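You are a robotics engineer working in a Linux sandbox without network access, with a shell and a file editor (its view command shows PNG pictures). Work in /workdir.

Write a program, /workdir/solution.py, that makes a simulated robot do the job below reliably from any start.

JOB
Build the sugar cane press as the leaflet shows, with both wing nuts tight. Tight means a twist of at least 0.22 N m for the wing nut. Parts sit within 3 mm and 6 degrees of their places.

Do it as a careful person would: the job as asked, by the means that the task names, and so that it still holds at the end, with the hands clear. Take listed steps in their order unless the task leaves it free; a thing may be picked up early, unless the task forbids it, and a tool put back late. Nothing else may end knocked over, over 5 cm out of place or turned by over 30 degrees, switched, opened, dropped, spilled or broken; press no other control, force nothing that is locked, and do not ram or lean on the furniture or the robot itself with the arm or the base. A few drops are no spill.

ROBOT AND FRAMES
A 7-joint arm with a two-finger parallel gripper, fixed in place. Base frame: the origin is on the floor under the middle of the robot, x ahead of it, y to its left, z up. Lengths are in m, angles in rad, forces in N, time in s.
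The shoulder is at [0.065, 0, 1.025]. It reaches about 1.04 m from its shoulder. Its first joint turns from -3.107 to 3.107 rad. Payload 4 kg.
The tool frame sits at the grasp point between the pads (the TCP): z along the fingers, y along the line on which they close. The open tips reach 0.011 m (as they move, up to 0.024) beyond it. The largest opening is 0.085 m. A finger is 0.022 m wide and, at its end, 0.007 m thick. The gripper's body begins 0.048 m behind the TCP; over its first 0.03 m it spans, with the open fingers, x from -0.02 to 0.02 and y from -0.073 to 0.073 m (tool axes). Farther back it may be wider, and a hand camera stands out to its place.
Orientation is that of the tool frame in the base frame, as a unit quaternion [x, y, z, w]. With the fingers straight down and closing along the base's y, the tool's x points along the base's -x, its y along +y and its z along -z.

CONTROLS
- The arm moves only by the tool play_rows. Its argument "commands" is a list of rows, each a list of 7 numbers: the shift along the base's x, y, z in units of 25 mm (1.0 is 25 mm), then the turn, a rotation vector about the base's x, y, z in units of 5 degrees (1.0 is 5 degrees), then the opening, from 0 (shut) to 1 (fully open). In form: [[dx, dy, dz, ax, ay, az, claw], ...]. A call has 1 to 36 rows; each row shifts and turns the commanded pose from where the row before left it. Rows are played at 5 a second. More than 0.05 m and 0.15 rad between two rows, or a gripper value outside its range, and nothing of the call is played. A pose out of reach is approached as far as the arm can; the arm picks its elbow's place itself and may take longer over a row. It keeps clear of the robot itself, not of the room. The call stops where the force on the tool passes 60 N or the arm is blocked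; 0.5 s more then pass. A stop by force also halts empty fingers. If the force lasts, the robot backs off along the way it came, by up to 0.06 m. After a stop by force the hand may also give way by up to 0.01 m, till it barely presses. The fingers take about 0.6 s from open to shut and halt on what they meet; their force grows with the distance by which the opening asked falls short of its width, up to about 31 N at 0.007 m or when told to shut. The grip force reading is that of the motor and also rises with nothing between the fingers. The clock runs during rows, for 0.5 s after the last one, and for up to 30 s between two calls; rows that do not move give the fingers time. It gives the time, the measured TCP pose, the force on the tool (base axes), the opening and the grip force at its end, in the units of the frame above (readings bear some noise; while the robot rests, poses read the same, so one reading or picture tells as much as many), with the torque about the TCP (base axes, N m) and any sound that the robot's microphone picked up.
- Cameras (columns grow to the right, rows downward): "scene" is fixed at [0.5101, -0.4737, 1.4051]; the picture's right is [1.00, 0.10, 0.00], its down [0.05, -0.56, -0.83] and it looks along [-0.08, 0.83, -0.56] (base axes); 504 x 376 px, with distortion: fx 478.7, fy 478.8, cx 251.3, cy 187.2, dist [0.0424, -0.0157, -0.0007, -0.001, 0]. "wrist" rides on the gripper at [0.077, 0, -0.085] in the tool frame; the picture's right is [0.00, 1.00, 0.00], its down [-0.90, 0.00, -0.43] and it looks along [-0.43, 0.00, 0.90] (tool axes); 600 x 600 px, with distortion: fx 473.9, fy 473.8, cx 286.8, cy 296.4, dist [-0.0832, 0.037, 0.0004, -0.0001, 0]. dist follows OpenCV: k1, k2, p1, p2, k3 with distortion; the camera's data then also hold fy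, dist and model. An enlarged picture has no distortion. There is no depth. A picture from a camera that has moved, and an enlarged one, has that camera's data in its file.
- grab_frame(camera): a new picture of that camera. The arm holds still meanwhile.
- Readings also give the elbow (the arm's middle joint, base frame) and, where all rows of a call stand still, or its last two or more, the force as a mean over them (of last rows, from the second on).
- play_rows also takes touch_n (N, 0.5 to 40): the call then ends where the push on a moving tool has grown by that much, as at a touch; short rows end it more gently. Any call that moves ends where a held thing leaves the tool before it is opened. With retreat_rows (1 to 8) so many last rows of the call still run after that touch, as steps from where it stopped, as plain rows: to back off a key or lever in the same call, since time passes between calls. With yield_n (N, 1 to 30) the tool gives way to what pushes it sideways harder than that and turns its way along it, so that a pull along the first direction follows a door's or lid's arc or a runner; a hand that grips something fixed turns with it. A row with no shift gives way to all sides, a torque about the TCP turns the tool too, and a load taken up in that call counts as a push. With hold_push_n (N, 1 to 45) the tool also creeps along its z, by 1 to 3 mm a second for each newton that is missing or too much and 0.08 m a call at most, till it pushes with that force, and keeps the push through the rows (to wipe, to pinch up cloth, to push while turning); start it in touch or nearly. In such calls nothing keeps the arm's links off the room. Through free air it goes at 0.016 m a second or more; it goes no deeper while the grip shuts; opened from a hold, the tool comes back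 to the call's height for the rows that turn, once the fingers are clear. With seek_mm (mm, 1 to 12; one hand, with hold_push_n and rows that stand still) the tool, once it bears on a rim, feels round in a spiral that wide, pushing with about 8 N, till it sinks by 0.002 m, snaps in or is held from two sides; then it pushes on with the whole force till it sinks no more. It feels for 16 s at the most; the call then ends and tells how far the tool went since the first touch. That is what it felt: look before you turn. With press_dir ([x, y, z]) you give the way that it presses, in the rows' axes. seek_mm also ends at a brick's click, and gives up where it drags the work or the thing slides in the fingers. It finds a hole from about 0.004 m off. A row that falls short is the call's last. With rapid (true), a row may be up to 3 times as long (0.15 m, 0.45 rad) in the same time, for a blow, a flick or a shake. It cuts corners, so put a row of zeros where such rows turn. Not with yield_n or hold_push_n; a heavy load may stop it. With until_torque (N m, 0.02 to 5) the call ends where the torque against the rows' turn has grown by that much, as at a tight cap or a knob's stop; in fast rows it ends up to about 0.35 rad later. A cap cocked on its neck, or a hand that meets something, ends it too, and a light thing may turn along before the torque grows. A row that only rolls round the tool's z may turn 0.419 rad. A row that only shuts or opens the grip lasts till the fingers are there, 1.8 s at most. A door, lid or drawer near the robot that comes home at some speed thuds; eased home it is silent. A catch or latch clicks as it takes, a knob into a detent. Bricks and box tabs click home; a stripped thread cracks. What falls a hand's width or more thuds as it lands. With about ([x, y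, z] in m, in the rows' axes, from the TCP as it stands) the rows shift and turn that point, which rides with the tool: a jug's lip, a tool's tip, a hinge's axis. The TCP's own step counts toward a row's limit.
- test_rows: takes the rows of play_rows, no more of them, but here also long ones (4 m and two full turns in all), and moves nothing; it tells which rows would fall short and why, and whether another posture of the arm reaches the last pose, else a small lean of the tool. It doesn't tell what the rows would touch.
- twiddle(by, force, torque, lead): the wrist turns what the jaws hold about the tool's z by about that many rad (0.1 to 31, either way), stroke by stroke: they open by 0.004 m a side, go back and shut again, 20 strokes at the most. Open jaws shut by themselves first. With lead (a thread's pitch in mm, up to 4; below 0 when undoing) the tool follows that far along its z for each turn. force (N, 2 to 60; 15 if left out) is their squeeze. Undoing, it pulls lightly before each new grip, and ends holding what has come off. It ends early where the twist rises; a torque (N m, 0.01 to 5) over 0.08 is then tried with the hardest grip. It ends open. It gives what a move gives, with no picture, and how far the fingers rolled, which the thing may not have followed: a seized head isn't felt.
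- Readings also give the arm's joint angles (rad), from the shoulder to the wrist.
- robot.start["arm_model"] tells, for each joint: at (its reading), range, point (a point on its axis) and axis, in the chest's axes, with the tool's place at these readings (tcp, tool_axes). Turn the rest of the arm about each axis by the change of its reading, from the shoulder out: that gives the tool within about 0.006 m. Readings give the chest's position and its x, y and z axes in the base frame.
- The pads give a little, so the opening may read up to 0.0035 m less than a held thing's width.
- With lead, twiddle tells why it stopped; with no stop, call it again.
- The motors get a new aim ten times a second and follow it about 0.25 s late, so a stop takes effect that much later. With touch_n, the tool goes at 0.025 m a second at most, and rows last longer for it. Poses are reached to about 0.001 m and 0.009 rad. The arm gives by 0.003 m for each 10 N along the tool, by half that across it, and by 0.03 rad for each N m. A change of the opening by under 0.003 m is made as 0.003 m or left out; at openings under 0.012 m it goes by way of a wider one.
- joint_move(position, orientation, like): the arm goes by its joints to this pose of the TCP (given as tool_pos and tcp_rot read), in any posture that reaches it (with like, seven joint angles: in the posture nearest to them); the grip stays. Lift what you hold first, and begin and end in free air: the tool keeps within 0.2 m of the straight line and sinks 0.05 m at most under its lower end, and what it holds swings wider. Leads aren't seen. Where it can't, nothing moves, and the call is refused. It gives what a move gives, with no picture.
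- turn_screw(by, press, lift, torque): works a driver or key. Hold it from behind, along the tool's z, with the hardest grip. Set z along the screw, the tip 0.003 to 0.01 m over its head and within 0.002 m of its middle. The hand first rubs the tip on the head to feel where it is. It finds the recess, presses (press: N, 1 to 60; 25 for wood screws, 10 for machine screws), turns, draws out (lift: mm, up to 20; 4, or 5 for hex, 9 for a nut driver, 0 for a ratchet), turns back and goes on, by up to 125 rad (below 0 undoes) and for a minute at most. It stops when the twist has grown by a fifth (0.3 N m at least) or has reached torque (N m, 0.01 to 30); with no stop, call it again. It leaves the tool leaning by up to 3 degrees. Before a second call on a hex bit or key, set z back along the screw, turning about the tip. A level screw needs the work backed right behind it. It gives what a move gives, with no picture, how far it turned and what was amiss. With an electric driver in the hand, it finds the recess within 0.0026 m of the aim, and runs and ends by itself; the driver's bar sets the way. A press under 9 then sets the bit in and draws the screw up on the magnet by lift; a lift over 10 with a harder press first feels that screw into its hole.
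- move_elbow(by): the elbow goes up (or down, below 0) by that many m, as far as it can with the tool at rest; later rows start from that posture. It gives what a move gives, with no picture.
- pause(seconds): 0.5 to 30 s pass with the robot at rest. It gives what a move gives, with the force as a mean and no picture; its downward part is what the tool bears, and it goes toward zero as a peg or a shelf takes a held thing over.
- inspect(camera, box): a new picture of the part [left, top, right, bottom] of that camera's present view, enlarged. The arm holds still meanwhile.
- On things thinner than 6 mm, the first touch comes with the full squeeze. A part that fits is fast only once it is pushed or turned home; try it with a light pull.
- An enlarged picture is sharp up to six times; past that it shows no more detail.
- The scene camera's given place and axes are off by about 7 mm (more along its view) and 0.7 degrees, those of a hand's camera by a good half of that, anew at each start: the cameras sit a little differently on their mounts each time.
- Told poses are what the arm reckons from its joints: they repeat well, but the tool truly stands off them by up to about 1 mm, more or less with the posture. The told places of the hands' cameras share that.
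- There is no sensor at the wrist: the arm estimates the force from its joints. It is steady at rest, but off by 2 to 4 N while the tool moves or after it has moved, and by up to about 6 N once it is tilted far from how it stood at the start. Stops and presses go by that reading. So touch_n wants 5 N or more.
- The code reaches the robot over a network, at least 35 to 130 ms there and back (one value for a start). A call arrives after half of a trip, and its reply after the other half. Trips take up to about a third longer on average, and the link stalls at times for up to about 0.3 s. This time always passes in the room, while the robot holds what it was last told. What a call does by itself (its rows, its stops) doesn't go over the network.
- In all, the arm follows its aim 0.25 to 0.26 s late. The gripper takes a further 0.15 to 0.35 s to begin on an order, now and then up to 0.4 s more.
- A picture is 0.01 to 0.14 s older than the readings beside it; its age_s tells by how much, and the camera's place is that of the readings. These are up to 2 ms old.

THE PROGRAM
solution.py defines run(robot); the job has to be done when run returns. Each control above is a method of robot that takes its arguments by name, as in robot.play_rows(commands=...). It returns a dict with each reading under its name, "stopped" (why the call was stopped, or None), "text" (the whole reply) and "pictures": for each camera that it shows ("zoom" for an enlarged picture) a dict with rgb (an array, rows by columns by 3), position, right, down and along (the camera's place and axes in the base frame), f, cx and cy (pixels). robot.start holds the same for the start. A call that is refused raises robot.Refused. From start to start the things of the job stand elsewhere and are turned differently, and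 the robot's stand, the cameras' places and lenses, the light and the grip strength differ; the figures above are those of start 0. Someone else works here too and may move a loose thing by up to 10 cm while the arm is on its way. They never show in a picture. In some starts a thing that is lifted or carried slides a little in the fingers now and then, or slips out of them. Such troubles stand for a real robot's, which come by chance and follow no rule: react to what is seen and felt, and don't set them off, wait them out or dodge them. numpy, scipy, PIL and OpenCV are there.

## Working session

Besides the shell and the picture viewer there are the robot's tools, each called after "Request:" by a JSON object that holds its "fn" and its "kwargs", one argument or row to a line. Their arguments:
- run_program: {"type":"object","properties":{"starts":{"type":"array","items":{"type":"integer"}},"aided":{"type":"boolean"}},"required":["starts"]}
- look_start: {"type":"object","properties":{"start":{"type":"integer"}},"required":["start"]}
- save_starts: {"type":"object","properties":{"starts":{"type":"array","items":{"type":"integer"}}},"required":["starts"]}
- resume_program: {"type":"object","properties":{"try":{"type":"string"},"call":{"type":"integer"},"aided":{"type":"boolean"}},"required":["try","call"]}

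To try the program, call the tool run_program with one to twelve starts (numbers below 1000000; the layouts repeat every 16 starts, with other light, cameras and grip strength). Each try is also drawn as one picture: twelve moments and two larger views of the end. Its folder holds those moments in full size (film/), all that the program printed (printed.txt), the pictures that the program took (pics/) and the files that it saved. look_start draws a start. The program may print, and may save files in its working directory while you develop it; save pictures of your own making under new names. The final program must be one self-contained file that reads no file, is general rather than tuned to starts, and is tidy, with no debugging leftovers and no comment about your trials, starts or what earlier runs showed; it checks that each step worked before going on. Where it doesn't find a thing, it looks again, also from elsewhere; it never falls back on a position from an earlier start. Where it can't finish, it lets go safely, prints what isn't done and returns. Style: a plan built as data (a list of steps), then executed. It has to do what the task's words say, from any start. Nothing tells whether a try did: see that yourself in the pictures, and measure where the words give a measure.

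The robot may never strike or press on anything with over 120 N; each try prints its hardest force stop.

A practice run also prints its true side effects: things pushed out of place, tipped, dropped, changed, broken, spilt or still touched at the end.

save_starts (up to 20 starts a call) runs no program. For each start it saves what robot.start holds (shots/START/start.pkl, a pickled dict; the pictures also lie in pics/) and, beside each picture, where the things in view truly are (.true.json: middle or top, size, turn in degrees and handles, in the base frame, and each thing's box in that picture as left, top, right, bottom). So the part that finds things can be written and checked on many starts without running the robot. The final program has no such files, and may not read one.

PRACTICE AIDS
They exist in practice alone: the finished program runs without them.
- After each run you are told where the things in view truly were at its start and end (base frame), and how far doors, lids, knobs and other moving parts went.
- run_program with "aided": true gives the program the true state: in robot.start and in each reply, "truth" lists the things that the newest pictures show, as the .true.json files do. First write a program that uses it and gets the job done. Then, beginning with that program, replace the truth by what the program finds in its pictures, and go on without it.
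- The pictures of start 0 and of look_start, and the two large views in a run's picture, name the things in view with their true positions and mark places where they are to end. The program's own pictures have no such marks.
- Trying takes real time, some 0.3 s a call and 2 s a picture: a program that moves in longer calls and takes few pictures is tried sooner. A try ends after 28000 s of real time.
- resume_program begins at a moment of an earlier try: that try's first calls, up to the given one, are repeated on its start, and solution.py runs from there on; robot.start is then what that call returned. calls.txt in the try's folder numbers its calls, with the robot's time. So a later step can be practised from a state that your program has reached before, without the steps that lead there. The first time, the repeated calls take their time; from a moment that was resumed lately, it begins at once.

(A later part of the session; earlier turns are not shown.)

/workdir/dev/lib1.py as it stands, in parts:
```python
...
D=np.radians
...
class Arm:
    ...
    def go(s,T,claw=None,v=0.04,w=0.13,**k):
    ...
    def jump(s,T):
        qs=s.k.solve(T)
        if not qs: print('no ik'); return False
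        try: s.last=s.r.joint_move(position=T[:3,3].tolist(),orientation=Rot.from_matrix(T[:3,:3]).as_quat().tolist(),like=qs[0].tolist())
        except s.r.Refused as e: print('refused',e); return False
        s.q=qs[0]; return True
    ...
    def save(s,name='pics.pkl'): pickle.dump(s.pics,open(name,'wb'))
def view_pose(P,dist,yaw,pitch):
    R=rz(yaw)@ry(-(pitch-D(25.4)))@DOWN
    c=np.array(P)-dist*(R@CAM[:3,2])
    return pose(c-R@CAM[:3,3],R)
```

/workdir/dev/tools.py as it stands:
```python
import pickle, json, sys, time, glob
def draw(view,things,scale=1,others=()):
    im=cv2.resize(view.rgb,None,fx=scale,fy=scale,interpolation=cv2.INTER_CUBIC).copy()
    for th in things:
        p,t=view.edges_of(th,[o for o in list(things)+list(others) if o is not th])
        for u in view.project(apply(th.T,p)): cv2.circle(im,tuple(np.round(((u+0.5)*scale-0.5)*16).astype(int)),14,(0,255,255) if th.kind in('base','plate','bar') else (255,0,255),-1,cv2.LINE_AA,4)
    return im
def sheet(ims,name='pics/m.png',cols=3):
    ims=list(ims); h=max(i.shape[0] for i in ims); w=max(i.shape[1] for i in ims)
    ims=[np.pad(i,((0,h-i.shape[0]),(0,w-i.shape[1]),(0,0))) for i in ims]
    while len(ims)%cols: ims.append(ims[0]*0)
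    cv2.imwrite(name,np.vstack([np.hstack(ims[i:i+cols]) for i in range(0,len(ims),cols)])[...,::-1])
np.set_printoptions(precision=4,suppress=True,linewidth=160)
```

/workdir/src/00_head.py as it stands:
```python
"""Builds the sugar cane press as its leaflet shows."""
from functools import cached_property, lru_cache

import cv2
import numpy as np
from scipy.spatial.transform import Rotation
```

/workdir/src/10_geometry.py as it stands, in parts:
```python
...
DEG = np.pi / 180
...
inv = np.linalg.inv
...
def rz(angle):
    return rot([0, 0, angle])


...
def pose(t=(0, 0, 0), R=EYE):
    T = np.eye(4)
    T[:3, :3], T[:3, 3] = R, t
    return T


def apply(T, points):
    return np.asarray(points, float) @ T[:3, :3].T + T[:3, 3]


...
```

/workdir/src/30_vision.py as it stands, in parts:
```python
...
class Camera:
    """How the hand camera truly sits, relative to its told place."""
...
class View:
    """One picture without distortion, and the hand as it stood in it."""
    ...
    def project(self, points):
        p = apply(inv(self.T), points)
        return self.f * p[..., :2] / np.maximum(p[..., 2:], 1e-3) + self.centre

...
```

View /workdir/pics/m.png

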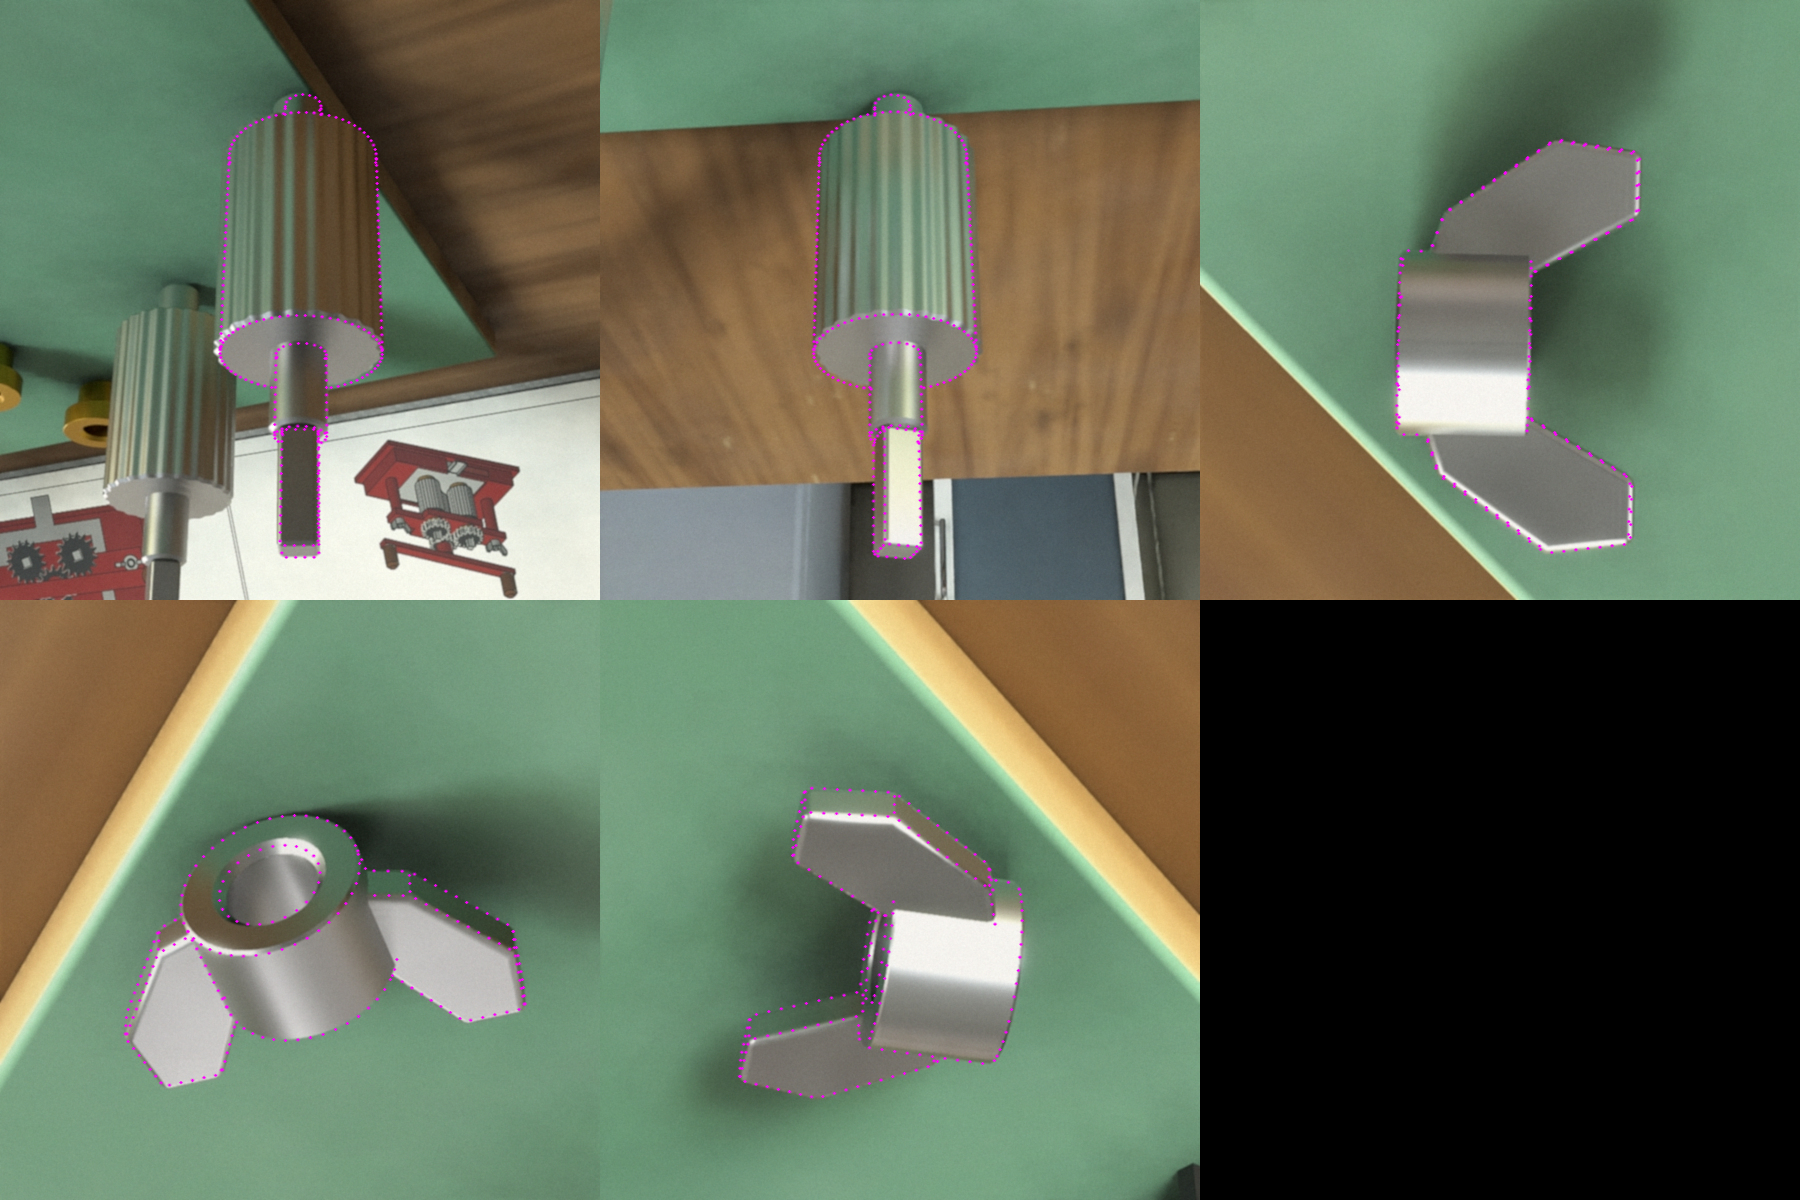

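```bash
cd /workdir; cat > dev/board0.py <<'E'
for f in ['src/00_head.py','src/10_geometry.py','src/30_vision.py','dev/shapes0.py','dev/tools.py']: exec(compile(open(f).read(),f,'exec'))
out=[]
def boardT(i):
    t=json.load(open(f'shots/{i}/pics/000_scene.true.json'))['things']
    p=[x for x in t if 'plate' in x['name']][0]
    R=rz(p['yaw']*DEG); return pose(np.r_[p['centre'][:2],0.752]-R@[0.27,0.08,0],R)
if __name__=='__main__':
  for i in range(16):
    p=pickle.load(open(f'shots/{i}/start.pkl','rb'))['pictures']['scene']
    K=np.array([[p['f'],0,p['cx']],[0,p['fy'],p['cy']],[0,0,1]])
    v=View(dict(p,rgb=cv2.undistort(p['rgb'],K,p['dist'])),Camera())
    u,w=np.meshgrid(np.arange(-0.65,0.65,0.003),np.arange(0.55,-0.3,-0.003))
    X=apply(boardT(i),np.stack([u,w,0*u],-1)); im=cv2.remap(v.rgb,v.project(X).astype('f4'),None,cv2.INTER_LINEAR)
    for k in range(-6,7): im[:,int((k/10+0.65)/0.003)]//=2
    for k in range(-2,6): im[int((0.55-k/10)/0.003)]//=2
    out.append(im); print(i,apply(inv(boardT(i)),[0,0,0.752]))
  sheet(out,cols=4)
E
python3 dev/board0.py
```

```text
0 [-0.0305 -0.6349  0.    ]
1 [ 0.0204 -0.6349  0.    ]
2 [-0.0316 -0.5893  0.    ]
3 [-0.0298 -0.5352  0.    ]
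4 [ 0.0241 -0.5806  0.    ]
5 [ 0.12  -0.585  0.   ]
6 [-0.0429 -0.4826  0.    ]
7 [ 0.12  -0.535  0.   ]
8 [ 0.07  -0.485  0.   ]
9 [ 0.0699 -0.5345  0.    ]
10 [ 0.12  -0.585  0.   ]
11 [-0.0371 -0.5363  0.    ]
12 [ 0.0699 -0.5345  0.    ]
13 [ 0.02  -0.535  0.   ]
14 [-0.08  -0.485  0.   ]
15 [ 0.0169 -0.5324  0.    ]
```

View /workdir/pics/m.png

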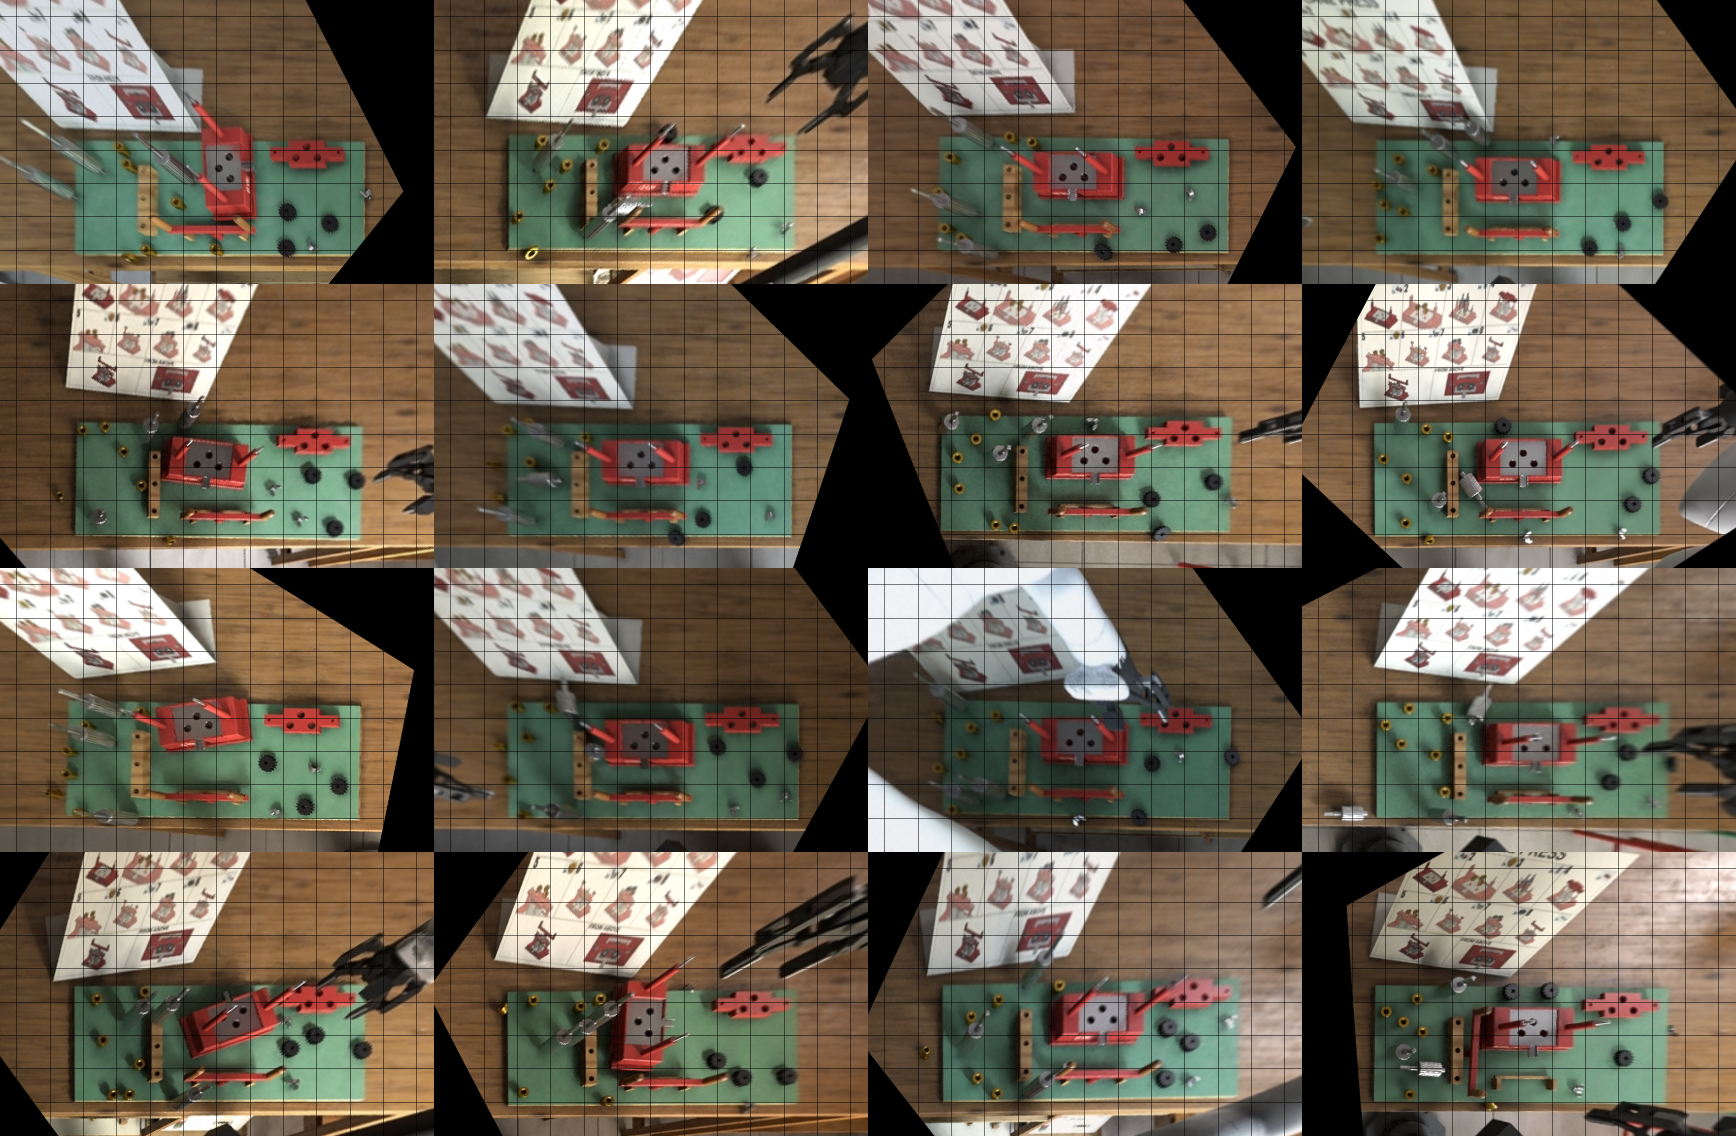

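Request:
{"fn": "save_starts", "kwargs": {
  "starts": [16,17,18,25,27,31,41,100,1001,5003]
}}

```text
shots/16: start.pkl, pics/000_scene.true.json, pics/000_wrist.true.json
shots/17: start.pkl, pics/000_scene.true.json, pics/000_wrist.true.json
shots/18: start.pkl, pics/000_scene.true.json, pics/000_wrist.true.json
shots/25: start.pkl, pics/000_scene.true.json, pics/000_wrist.true.json
shots/27: start.pkl, pics/000_scene.true.json, pics/000_wrist.true.json
shots/31: start.pkl, pics/000_scene.true.json, pics/000_wrist.true.json
shots/41: start.pkl, pics/000_scene.true.json, pics/000_wrist.true.json
shots/100: start.pkl, pics/000_scene.true.json, pics/000_wrist.true.json
shots/1001: start.pkl, pics/000_scene.true.json, pics/000_wrist.true.json
shots/5003: start.pkl, pics/000_scene.true.json, pics/000_wrist.true.json
```

```bash
cd /workdir; python3 - <<'E'
import json,pickle,numpy as np
for i in [16, 17, 18, 25, 27, 31, 41, 100, 1001, 5003]:
    a=json.load(open(f'shots/{i}/pics/000_scene.true.json'))['things']; b=json.load(open(f'shots/{i%16}/pics/000_scene.true.json'))['things']
    s=pickle.load(open(f'shots/{i}/start.pkl','rb')); s0=pickle.load(open(f'shots/{i%16}/start.pkl','rb'))
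    w=s['pictures']['wrist']
    print(i,max(np.abs(np.array(x['centre'])-y['centre']).max() for x,y in zip(a,b)),s['tool_pos'],s0['tool_pos'],s['pictures']['scene']['position'],s0['pictures']['scene']['position'],w['position']-s['tool_pos'],w['f'],w['cx'],w['dist'][0])
E
cat dev/lib1.py > solution.py; cat >> solution.py <<'E'
def run(robot):
    a=Arm(robot)
    sc=robot.start['pictures']['scene']
    p=[x for x in robot.start['truth'] if 'plate' in x['name']][0]
    R=rz(D(p['yaw'])); B=pose(np.r_[p['centre'][:2],0.752]-R@[0.27,0.08,0],R); yb=D(p['yaw'])
    V=a.T; V[2,3]=1.12; a.go(V)
    for x,yaw in ((-0.3,0),(0,0),(0.3,0),(0.3,180),(0,180),(-0.3,180)):
        P=(B@[x,-0.06,0,1])[:3]
        T=view_pose(P,0.47,yb+D(yaw),D(18))
        T[:3,3]+=T[:3,:3]@[-0.06,0,0]
        if not a.jump(T): print('skip',x,yaw); continue
        z=robot.inspect(camera='wrist',box=[0,0,600,600])['pictures']['zoom']; a.pics.append(dict(z,tag='survey',T=a.T,gap=a.last['finger_gap'],B=B))
    a.save()
E
```

```text
16 0.0 [0.1225, 0.4433, 1.058] [0.0652, 0.3708, 1.0697] [ 0.4452 -0.2462  1.6848] [ 0.5101 -0.4737  1.4051] [-0.0762  0.      0.0856] 473.9 286.8 -0.0832
17 0.0010000000000000009 [0.3129, 0.337, 1.1001] [0.2171, 0.3863, 1.0912] [-0.3817  0.574   1.5754] [-1.1542  0.5365  1.7972] [-0.0775  0.0005  0.0853] 473.9 286.8 -0.0832
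18 0.0010000000000000009 [0.2389, 0.3928, 1.0903] [0.1406, 0.4311, 1.0324] [-0.6616  0.5521  1.7111] [ 0.5876 -0.4028  1.5237] [-0.0767  0.001   0.0859] 473.9 286.8 -0.0832
25 0.0 [-0.0487, 0.3727, 1.0945] [0.0656, 0.4552, 1.0115] [-0.1955  0.7032  1.6887] [ 0.4891 -0.2289  1.5942] [-0.0771  0.0002  0.0853] 473.9 286.8 -0.0832
27 0.0 [0.2058, 0.3826, 1.0956] [0.2561, 0.3841, 1.0993] [ 0.5319 -0.3382  1.6437] [-0.282   0.8683  1.5603] [-0.0764  0.0006  0.0854] 473.9 286.8 -0.0832
31 0.0 [0.4277, 0.1682, 1.0163] [0.0893, 0.3666, 1.1063] [-0.5972  0.7686  1.7508] [-0.2236  0.8302  1.5378] [-7.61e-02 -1.00e-04  8.54e-02] 473.9 286.8 -0.0832
41 0.0 [0.4416, 0.1288, 1.0778] [0.0656, 0.4552, 1.0115] [-0.2456  0.7031  1.6391] [ 0.4891 -0.2289  1.5942] [-0.0779 -0.0002  0.0853] 473.9 286.8 -0.0832
100 0.0010000000000000009 [0.0863, 0.4273, 1.0486] [0.4371, 0.1431, 1.0327] [ 0.5237 -0.2716  1.6005] [-0.2453  0.5004  1.6988] [-0.0769 -0.0008  0.085 ] 473.9 286.8 -0.0832
1001 0.0 [-0.039, 0.4581, 1.0443] [0.0656, 0.4552, 1.0115] [ 0.3537 -0.3507  1.4787] [ 0.4891 -0.2289  1.5942] [-0.0769  0.0006  0.0855] 473.9 286.8 -0.0832
5003 0.0 [0.4409, 0.2838, 1.0711] [0.2561, 0.3841, 1.0993] [-0.5841  0.8192  1.8484] [-0.282   0.8683  1.5603] [-0.0742 -0.0003  0.082 ] 473.9 286.8 -0.0832
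```

Request:
{"fn": "run_program", "kwargs": {
  "starts": [0],
  "aided": true
}}

```text
start 0: the program ran to its end; ended at 22 s after 11 calls; force stops 0; side effects: none; picture: runs/009_start0/film.png
truly, at the start (base frame, m): red press base middle [0.524, 0.402, 0.817], turned 48.0 degrees; brass bush middle [0.332, 0.282, 0.762], turned 78.0 degrees; brass bush middle [0.189, 0.421, 0.762], turned -93.0 degrees; fluted roller middle [0.42, 0.485, 0.816], turned -53.0 degrees; iron gear middle [0.622, 0.109, 0.758], turned -36.0 degrees; brass bush middle [0.133, 0.46, 0.753], turned -37.0 degrees; brass bush middle [0.348, 0.458, 0.762], turned 68.0 degrees; fluted roller middle [0.144, 0.701, 0.816], turned 113.0 degrees; iron gear middle [0.479, 0.148, 0.758], turned -176.0 degrees; brass bush middle [0.344, 0.689, 0.762], turned -135.0 degrees; brass bush middle [0.325, 0.638, 0.762], turned -142.0 degrees; fluted roller middle [0.254, 0.696, 0.816], turned -87.0 degrees; iron gear middle [0.557, 0.222, 0.758], turned 59.0 degrees; red top plate middle [0.718, 0.293, 0.766], turned -45.0 degrees; turning bar middle [0.364, 0.322, 0.787], turned -45.0 degrees; wing nut middle [0.535, 0.097, 0.76], turned 89.0 degrees
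truly, at the end (base frame, m): red press base middle [0.524, 0.402, 0.817], turned 48.0 degrees; brass bush middle [0.332, 0.282, 0.762], turned 78.0 degrees; brass bush middle [0.189, 0.421, 0.762], turned -93.0 degrees; fluted roller middle [0.42, 0.485, 0.816], turned -53.0 degrees; iron gear middle [0.622, 0.109, 0.758], turned -36.0 degrees; brass bush middle [0.133, 0.46, 0.753], turned -37.0 degrees; brass bush middle [0.348, 0.458, 0.762], turned 68.0 degrees; fluted roller middle [0.144, 0.701, 0.816], turned 113.0 degrees; iron gear middle [0.479, 0.148, 0.758], turned -176.0 degrees; brass bush middle [0.344, 0.689, 0.762], turned -135.0 degrees; brass bush middle [0.325, 0.638, 0.762], turned -142.0 degrees; fluted roller middle [0.254, 0.696, 0.816], turned -87.0 degrees; iron gear middle [0.557, 0.222, 0.758], turned 59.0 degrees; red top plate middle [0.718, 0.293, 0.766], turned -45.0 degrees; turning bar middle [0.364, 0.322, 0.787], turned -45.0 degrees; wing nut middle [0.535, 0.097, 0.76], turned 89.0 degrees
no ik
skip -0.3 180
```

```bash
cd /workdir && ls -la . src dev runs && cat src/00_head.py src/10_geometry.py src/30_vision.py
```

```text
.:
total 40
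drwxr-xr-x  8 agent agent 4096 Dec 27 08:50 .
drwxr-xr-x 22 root  root  4096 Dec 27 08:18 ..
drwxr-xr-x  2 agent agent 4096 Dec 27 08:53 dev
drwxr-xr-x  2 agent agent 4096 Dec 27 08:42 pics
drwxr-xr-x  9 agent agent 4096 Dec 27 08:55 runs
drwxr-xr-x 28 agent agent 4096 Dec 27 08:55 shots
-rw-r--r--  1 agent agent 4471 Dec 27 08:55 solution.py
drwxr-xr-x  2 agent agent 4096 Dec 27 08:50 src
drwxr-xr-x  3 agent agent 4096 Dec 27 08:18 start0

dev:
total 48
drwxr-xr-x 2 agent agent 4096 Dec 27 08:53 .
drwxr-xr-x 8 agent agent 4096 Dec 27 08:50 ..
-rw-r--r-- 1 agent agent 1011 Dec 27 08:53 board0.py
-rw-r--r-- 1 agent agent  278 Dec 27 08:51 cam0.pkl
-rw-r--r-- 1 agent agent 3078 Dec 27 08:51 dims.py
-rw-r--r-- 1 agent agent 1146 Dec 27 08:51 dims2.py
-rw-r--r-- 1 agent agent 1136 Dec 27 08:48 hand.py
-rw-r--r-- 1 agent agent 2384 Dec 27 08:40 lib0.py
-rw-r--r-- 1 agent agent 3800 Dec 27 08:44 lib1.py
-rw-r--r-- 1 agent agent  624 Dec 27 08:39 mont.py
-rw-r--r-- 1 agent agent 2675 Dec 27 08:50 shapes0.py
-rw-r--r-- 1 agent agent  891 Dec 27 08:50 tools.py

runs:
total 36
drwxr-xr-x 9 agent agent 4096 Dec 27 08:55 .
drwxr-xr-x 8 agent agent 4096 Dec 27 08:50 ..
drwxr-xr-x 4 agent agent 4096 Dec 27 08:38 002_start0
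drwxr-xr-x 4 agent agent 4096 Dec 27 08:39 003_start0
drwxr-xr-x 4 agent agent 4096 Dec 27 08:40 004_start0
drwxr-xr-x 4 agent agent 4096 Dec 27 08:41 005_start0
drwxr-xr-x 4 agent agent 4096 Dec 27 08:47 006_start0
drwxr-xr-x 4 agent agent 4096 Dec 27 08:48 007_start0
drwxr-xr-x 4 agent agent 4096 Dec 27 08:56 009_start0

src:
total 28
drwxr-xr-x 2 agent agent 4096 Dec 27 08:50 .
drwxr-xr-x 8 agent agent 4096 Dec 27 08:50 ..
-rw-r--r-- 1 agent agent  182 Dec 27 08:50 00_head.py
-rw-r--r-- 1 agent agent 8155 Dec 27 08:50 10_geometry.py
-rw-r--r-- 1 agent agent 6456 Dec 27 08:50 30_vision.py
"""Builds the sugar cane press as its leaflet shows."""
from functools import cached_property, lru_cache

import cv2
import numpy as np
from scipy.spatial.transform import Rotation

# ---------------------------------------------------------------- geometry
MM = 0.001
DEG = np.pi / 180
EYE = np.eye(3)
UP = EYE[2]
DOWN = np.diag([-1.0, 1.0, -1.0])
inv = np.linalg.inv
norm = np.linalg.norm


def rot(vector):
    return cv2.Rodrigues(np.array(vector, float))[0]


def rx(angle):
    return rot([angle, 0, 0])


def ry(angle):
    return rot([0, angle, 0])


def rz(angle):
    return rot([0, 0, angle])


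def rotvec(R):
    return Rotation.from_matrix(R[:3, :3]).as_rotvec()


def pose(t=(0, 0, 0), R=EYE):
    T = np.eye(4)
    T[:3, :3], T[:3, 3] = R, t
    return T


def apply(T, points):
    return np.asarray(points, float) @ T[:3, :3].T + T[:3, 3]


def shifted(T, by):
    return pose(T[:3, 3] + by, T[:3, :3])


def turned(T, R, about):
    return pose(R @ (T[:3, 3] - about) + about, R @ T[:3, :3])


def unit(v):
    return v / np.maximum(norm(v, axis=-1, keepdims=True), 1e-12)


def wrap(angle, period=2 * np.pi):
    return (angle + period / 2) % period - period / 2


def yaw_of(T):
    return np.arctan2(T[1, 0] - T[0, 1], T[0, 0] + T[1, 1])


def tilt_of(T):
    return np.arccos(np.clip(T[2, 2], -1, 1))


def swing(a, b):
    """The shortest rotation that takes direction a to direction b."""
    axis = np.cross(a, b)
    return rot(unit(axis) * np.arctan2(norm(axis), a @ b))


def circle(r, x=0.0, y=0.0, n=40):
    a = np.arange(n) * 2 * np.pi / n
    return np.c_[x + r * np.cos(a), y + r * np.sin(a)]


def rect(w, h, x=0.0, y=0.0):
    return np.array([[-w, -h], [w, -h], [w, h], [-w, h]]) / 2 + [x, y]


def along_loop(loop, step):
    """Points about a step apart on a closed line, and the line's direction at each."""
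    ends = np.roll(loop, -1, 0)
    counts = np.maximum(1, np.round(norm(ends - loop, axis=1) / step + 0.0137)).astype(int)
    side = np.repeat(np.arange(len(loop)), counts)
    share = np.concatenate([(np.arange(n) + 0.5) / n for n in counts])[:, None]
    return loop[side] + share * (ends - loop)[side], unit(ends - loop)[side]


class Solid:
    """A body made from a flat figure. Given in mm, kept in m."""

    def __init__(self, loops, low, high, frame):
        self.loops = [np.array(loop, float) * MM for loop in loops]
        self.low, self.high = np.array(low) * MM, np.array(high) * MM
        self.frame = pose(frame[:3, 3] * MM, frame[:3, :3])
        self.into = inv(self.frame)

    @cached_property
    def field(self):
        corner = self.loops[0].min(0)
        cell = max(np.ptp(self.loops[0], axis=0).max() / 400, 0.08 * MM)
        corner = corner - 30 * cell
        size = ((self.loops[0].max(0) - corner) / cell).astype(int) + 30
        mask = np.zeros(size[::-1], np.uint8)
        cv2.fillPoly(mask, [np.round((p - corner) / cell * 16).astype(np.int32) for p in self.loops], 1, shift=4)
        signed = cv2.distanceTransform(1 - mask, cv2.DIST_L2, 5) - cv2.distanceTransform(mask, cv2.DIST_L2, 5)
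        return corner, cell, size, (signed + mask * 1.5) * cell

    def flat_distance(self, u, v):
        corner, cell, size, signed = self.field
        u, v = (u - corner[0]) / cell + 0.5, (v - corner[1]) / cell + 0.5
        i, j = np.clip(u, 0, size[0] - 1), np.clip(v, 0, size[1] - 1)
        inner = signed[j.astype(int), i.astype(int)]
        return np.maximum(inner, 0.7 * inner) + cell * np.hypot(u - i, v - j)

    def hides(self, points, eye):
        """Which of the points are out of sight of the eye because of this body."""
        p = apply(self.into, points)
        ray = unit(apply(self.into, eye) - p)
        ray[np.abs(ray) < 1e-9] = 1e-9
        a, b = (self.low - p) / ray, (self.high - p) / ray
        enter, leave = np.maximum(np.minimum(a, b).max(1), 0.4 * MM), np.maximum(a, b).min(1)
        hidden = leave > enter
        if hidden.any():
            t = enter[hidden, None] + (leave - enter)[hidden, None] * np.linspace(0.1, 0.99, 14) ** 1.7
            hidden[hidden] = self.distance(p[hidden, None] + t[..., None] * ray[hidden, None]).min(1) < -0.1 * MM
        return hidden


class Slab(Solid):
    """An outline with holes, drawn out along z."""

    def __init__(self, outline, z0, z1, holes=(), frame=pose()):
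        outline = np.array(outline, float)
        super().__init__([outline, *holes], [*outline.min(0), z0], [*outline.max(0), z1], frame)

    def distance(self, p):
        side = self.flat_distance(p[..., 0], p[..., 1])
        end = np.maximum(self.low[2] - p[..., 2], p[..., 2] - self.high[2])
        return np.where((side > 0) & (end > 0), np.hypot(side, end), np.maximum(side, end))

    def edges(self, step):
        z0, z1 = self.low[2], self.high[2]
        n = max(1, round((z1 - z0) / step + 0.0137))
        for loop in self.loops:
            p, t = along_loop(loop, step)
            for z in (z0, z1):
                yield np.c_[p, np.full(len(p), z)], np.c_[t, np.zeros(len(p))]
            if len(loop) < 16:
                z = z0 + (np.arange(n) + 0.5) / n * (z1 - z0)
                yield np.c_[np.repeat(loop, n, 0), np.tile(z, len(loop))], np.tile(UP, (n * len(loop), 1))

    def limbs(self, eye, step):
        return []


class Lathe(Solid):
    """A profile of (radius, z) points, spun about z."""

    def __init__(self, profile, frame=pose()):
        self.profile = np.array(profile, float)
        r, z = self.profile.T
        figure = np.c_[np.where(r == 0, -3, r), z]
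        super().__init__([figure], [-r.max(), -r.max(), z.min()], [r.max(), r.max(), z.max()], frame)
        self.profile *= MM

    def distance(self, p):
        return self.flat_distance(np.hypot(p[..., 0], p[..., 1]), p[..., 2])

    def edges(self, step):
        for r, z in self.profile[self.profile[:, 0] > 0]:
            c = circle(1, n=max(16, round(2 * np.pi * r / step)))
            yield np.c_[c * r, np.full(len(c), z)], np.c_[-c[:, 1], c[:, 0], np.zeros(len(c))]

    def limbs(self, eye, step):
        """The outlines of the round sides, which shift with the eye."""
        for (r0, z0), (r1, z1) in zip(self.profile, self.profile[1:]):
            if r0 == r1 and z1 > z0 and norm(eye[:2]) > 1.5 * r0:
                n = max(2, round((z1 - z0) / step + 0.0137))
                z = z0 + (np.arange(n) + 0.5) / n * (z1 - z0)
                for side in (1, -1):
                    a = np.arctan2(eye[1], eye[0]) + side * np.arccos(r0 / norm(eye[:2]))
                    yield np.c_[np.full(n, r0 * np.cos(a)), np.full(n, r0 * np.sin(a)), z], np.tile(UP, (n, 1))


def box(x0, x1, y0, y1, z0, z1):
    return Slab(rect(x1 - x0, y1 - y0, (x0 + x1) / 2, (y0 + y1) / 2), z0, z1)


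class Shape:
    """Solids that make up one rigid part."""

    def __init__(self, solids, step, folds=1):
        self.solids, self.step, self.folds = solids, step * MM, folds
        self.points, self.tangents = self.gather(lambda s: s.edges(self.step))
        self.middle = (self.points.min(0) + self.points.max(0)) / 2
        self.radius = norm(self.points - self.middle, axis=1).max()

    def gather(self, lines_of):
        lines = [(apply(s.frame, p), t @ s.frame[:3, :3].T) for s in self.solids for p, t in lines_of(s)]
        return [np.concatenate([np.zeros((0, 3))] + [line[k] for line in lines]) for k in (0, 1)]

    def lines(self, eye):
        p, t = self.gather(lambda s: s.limbs(apply(s.into, eye), self.step))
        return np.r_[self.points, p], np.r_[self.tangents, t]

    def distance(self, points):
        return np.min([s.distance(apply(s.into, points)) for s in self.solids], 0)

    def hides(self, points, eye):
        hidden = np.zeros(len(points), bool)
        for s in self.solids:
            hidden[~hidden] = s.hides(points[~hidden], eye)
        return hidden


class Thing:
    """A shape at a place."""

    def __init__(self, kind, T, shape=None):
        self.kind, self.T, self.shape, self.score = kind, T, shape or SHAPES[kind], 0.0

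    @property
    def middle(self):
        return apply(self.T, self.shape.middle)

    def distance(self, points):
        return self.shape.distance(apply(inv(self.T), points))

    def hides(self, points, eye):
        into = inv(self.T)
        return self.shape.hides(apply(into, points), apply(into, eye))


# ---------------------------------------------------------------- fitting shapes to pictures
class Camera:
    """How the hand camera truly sits, relative to its told place."""

    def __init__(self):
        self.error = pose()


class View:
    """One picture without distortion, and the hand as it stood in it."""

    def __init__(self, picture, camera, hand=None):
        self.rgb, self.camera, self.hand = picture["rgb"], camera, hand
        self.f, self.centre = picture["f"], np.array([picture["cx"], picture["cy"]])
        axes = Rotation.from_matrix(np.c_[picture["right"], picture["down"], picture["along"]])
        self.told = pose(picture["position"], axes.as_matrix())
        self.levels = {}

    @property
    def T(self):
        return self.told @ self.camera.error

    def project(self, points):
        p = apply(inv(self.T), points)
        return self.f * p[..., :2] / np.maximum(p[..., 2:], 1e-3) + self.centre

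    def on_plane(self, pixels, z):
        T = self.T
        flat = (np.asarray(pixels, float) - self.centre) / self.f
        ray = flat @ T[:3, :2].T + T[:3, 2]
        return T[:3, 3] + ray * (z - T[2, 3]) / np.minimum(ray[..., 2:], -1e-3)

    def shows(self, pixels, margin=3):
        return ((pixels > margin) & (pixels < np.array(self.rgb.shape[1::-1]) - 1 - margin)).all(-1)

    def pixel_size(self, point):
        return max(apply(inv(self.T), point)[2], 0.02) / self.f

    def slopes(self, shrink):
        """The picture's colour slopes along x and y at about that coarseness, and the coarseness used."""
        shrink = 2 ** (max(0, round(2 * np.log2(shrink))) / 2)
        if shrink not in self.levels:
            image = np.log(self.rgb.astype(np.float32) + 25)
            image = cv2.GaussianBlur(image, (0, 0), max(1.0, 0.8 * shrink))
            image = cv2.warpAffine(image, np.eye(2, 3) / shrink, [int(n / shrink) for n in image.shape[1::-1]])
            self.levels[shrink] = [cv2.Sobel(image, -1, *d, scale=1 / 8) for d in ((1, 0), (0, 1))]
        return *self.levels[shrink], shrink

    def edges_of(self, thing, others=()):
        """Points and directions, in the thing's frame, of those of its edges that this picture shows."""
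        eye = self.T[:3, 3]
        own_eye = apply(inv(thing.T), eye)
        p, t = thing.shape.lines(own_eye)
        keep = self.shows(self.project(apply(thing.T, p))) & (np.abs((t * unit(p - own_eye)).sum(1)) < 0.94)
        for other in [thing, self.hand, *others]:
            if other is not None and keep.any():
                keep[keep] = ~other.hides(apply(thing.T, p[keep]), eye)
        return p[keep], t[keep]

    def normals(self, points, tangents):
        pixels = self.project(points)
        along = unit(self.project(points + 0.1 * MM * tangents) - pixels)
        return pixels, np.c_[-along[:, 1], along[:, 0]]


def edge_strength(gx, gy, nx, ny):
    """From 0 to 1: how clear an edge across the direction (nx, ny) is."""
    across, along = norm(gx * nx + gy * ny, axis=-1), norm(gy * nx - gx * ny, axis=-1)
    clear = np.maximum(across - 1.3 * along - 0.004, 0)
    return clear / (clear + 0.025), across


class Trace:
    """The edges that a picture has near the edges of a thing."""
    STEPS = np.arange(-9, 9.1, 0.5)

    def __init__(self, view, thing, reach, others):
        self.view, self.thing = view, thing
        self.points, tangents = view.edges_of(thing, others)
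        gx, gy, self.shrink = view.slopes(reach / 7 / view.pixel_size(thing.middle))
        self.pixels, self.normal = view.normals(apply(thing.T, self.points), tangents @ thing.T[:3, :3].T)
        if len(self.points):
            line = (self.pixels[:, None] / self.shrink + self.STEPS[:, None] * self.normal[:, None]).astype(np.float32)
            gx, gy = (cv2.remap(g, line, None, cv2.INTER_LINEAR) for g in (gx, gy))
            strength, s = edge_strength(gx, gy, self.normal[:, :1, None], self.normal[:, 1:, None])
            before, here, after = s[:, :-2], s[:, 1:-1], s[:, 2:]
            self.strength = strength[:, 1:-1] * ((here >= before) & (here > after))
            self.offset = self.STEPS[1:-1] + 0.25 * (after - before) / np.maximum(2 * here - before - after, 1e-9)

    def match(self, spread):
        """For each point: the distance to its best edge, that edge's weight, and the distance's slope."""
        T = self.view.T
        p = apply(inv(T) @ self.thing.T, self.points)
        flat = p[:, :2] / p[:, 2:]
        moved = ((self.view.f * flat + self.view.centre - self.pixels) * self.normal).sum(1) / self.shrink
        gaps = self.offset - moved[:, None]
        weights = self.strength * np.exp(-0.5 * np.minimum((gaps / spread) ** 2, 50))
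        rows, best = np.arange(len(p)), weights.argmax(1)
        slope = np.c_[self.normal, -(self.normal * flat).sum(1)] * self.view.f / self.shrink / p[:, 2:]
        return gaps[rows, best], weights[rows, best], p, slope


def fit(thing, views, reaches, others=(), sure=(0.02, 0.02, 0.02, 0.5, 0.5, 0.5), camera=None):
    """Moves the thing (and the camera, if given) till its edges lie on those of the pictures.

    reaches: how far off it may be in each round, in mm; sure: how far its shift and turn may stray.
    """
    start = Thing(thing.kind, thing.T, thing.shape)
    stiffness = np.r_[np.array(sure, float) ** -2, np.full(6, 1.0 if camera else 1e20)]
    for reach in reaches:
        traces = [t for t in (Trace(v, thing, reach * MM, others) for v in views) if len(t.points)]
        for spread in (5, 3.5, 2.5, 1.8, 1.3, 1.0):
            H, g = np.diag(stiffness), np.zeros(12)
            g[:6] = stiffness[:6] * np.r_[start.middle - thing.middle, rotvec(start.T @ inv(thing.T))]
            for trace in traces:
                gap, weight, p, slope = trace.match(spread)
                T = trace.view.T
                push = slope @ T[:3, :3].T
                J = np.c_[push, np.cross(apply(T, p) - thing.middle, push), -slope, -np.cross(p, slope)]
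                weight = weight / spread ** 2
                H += (J.T * weight) @ J
                g += J.T @ (weight * gap)
            step = np.linalg.solve(H, g)
            thing.T = shifted(turned(thing.T, rot(step[3:6]), thing.middle), step[:3])
            if camera:
                camera.error = camera.error @ pose(step[6:9], rot(step[9:]))
    weights = np.concatenate([np.zeros(10)] + [t.match(1.2)[1] for t in traces])
    thing.score = weights.mean()
    return thing
```

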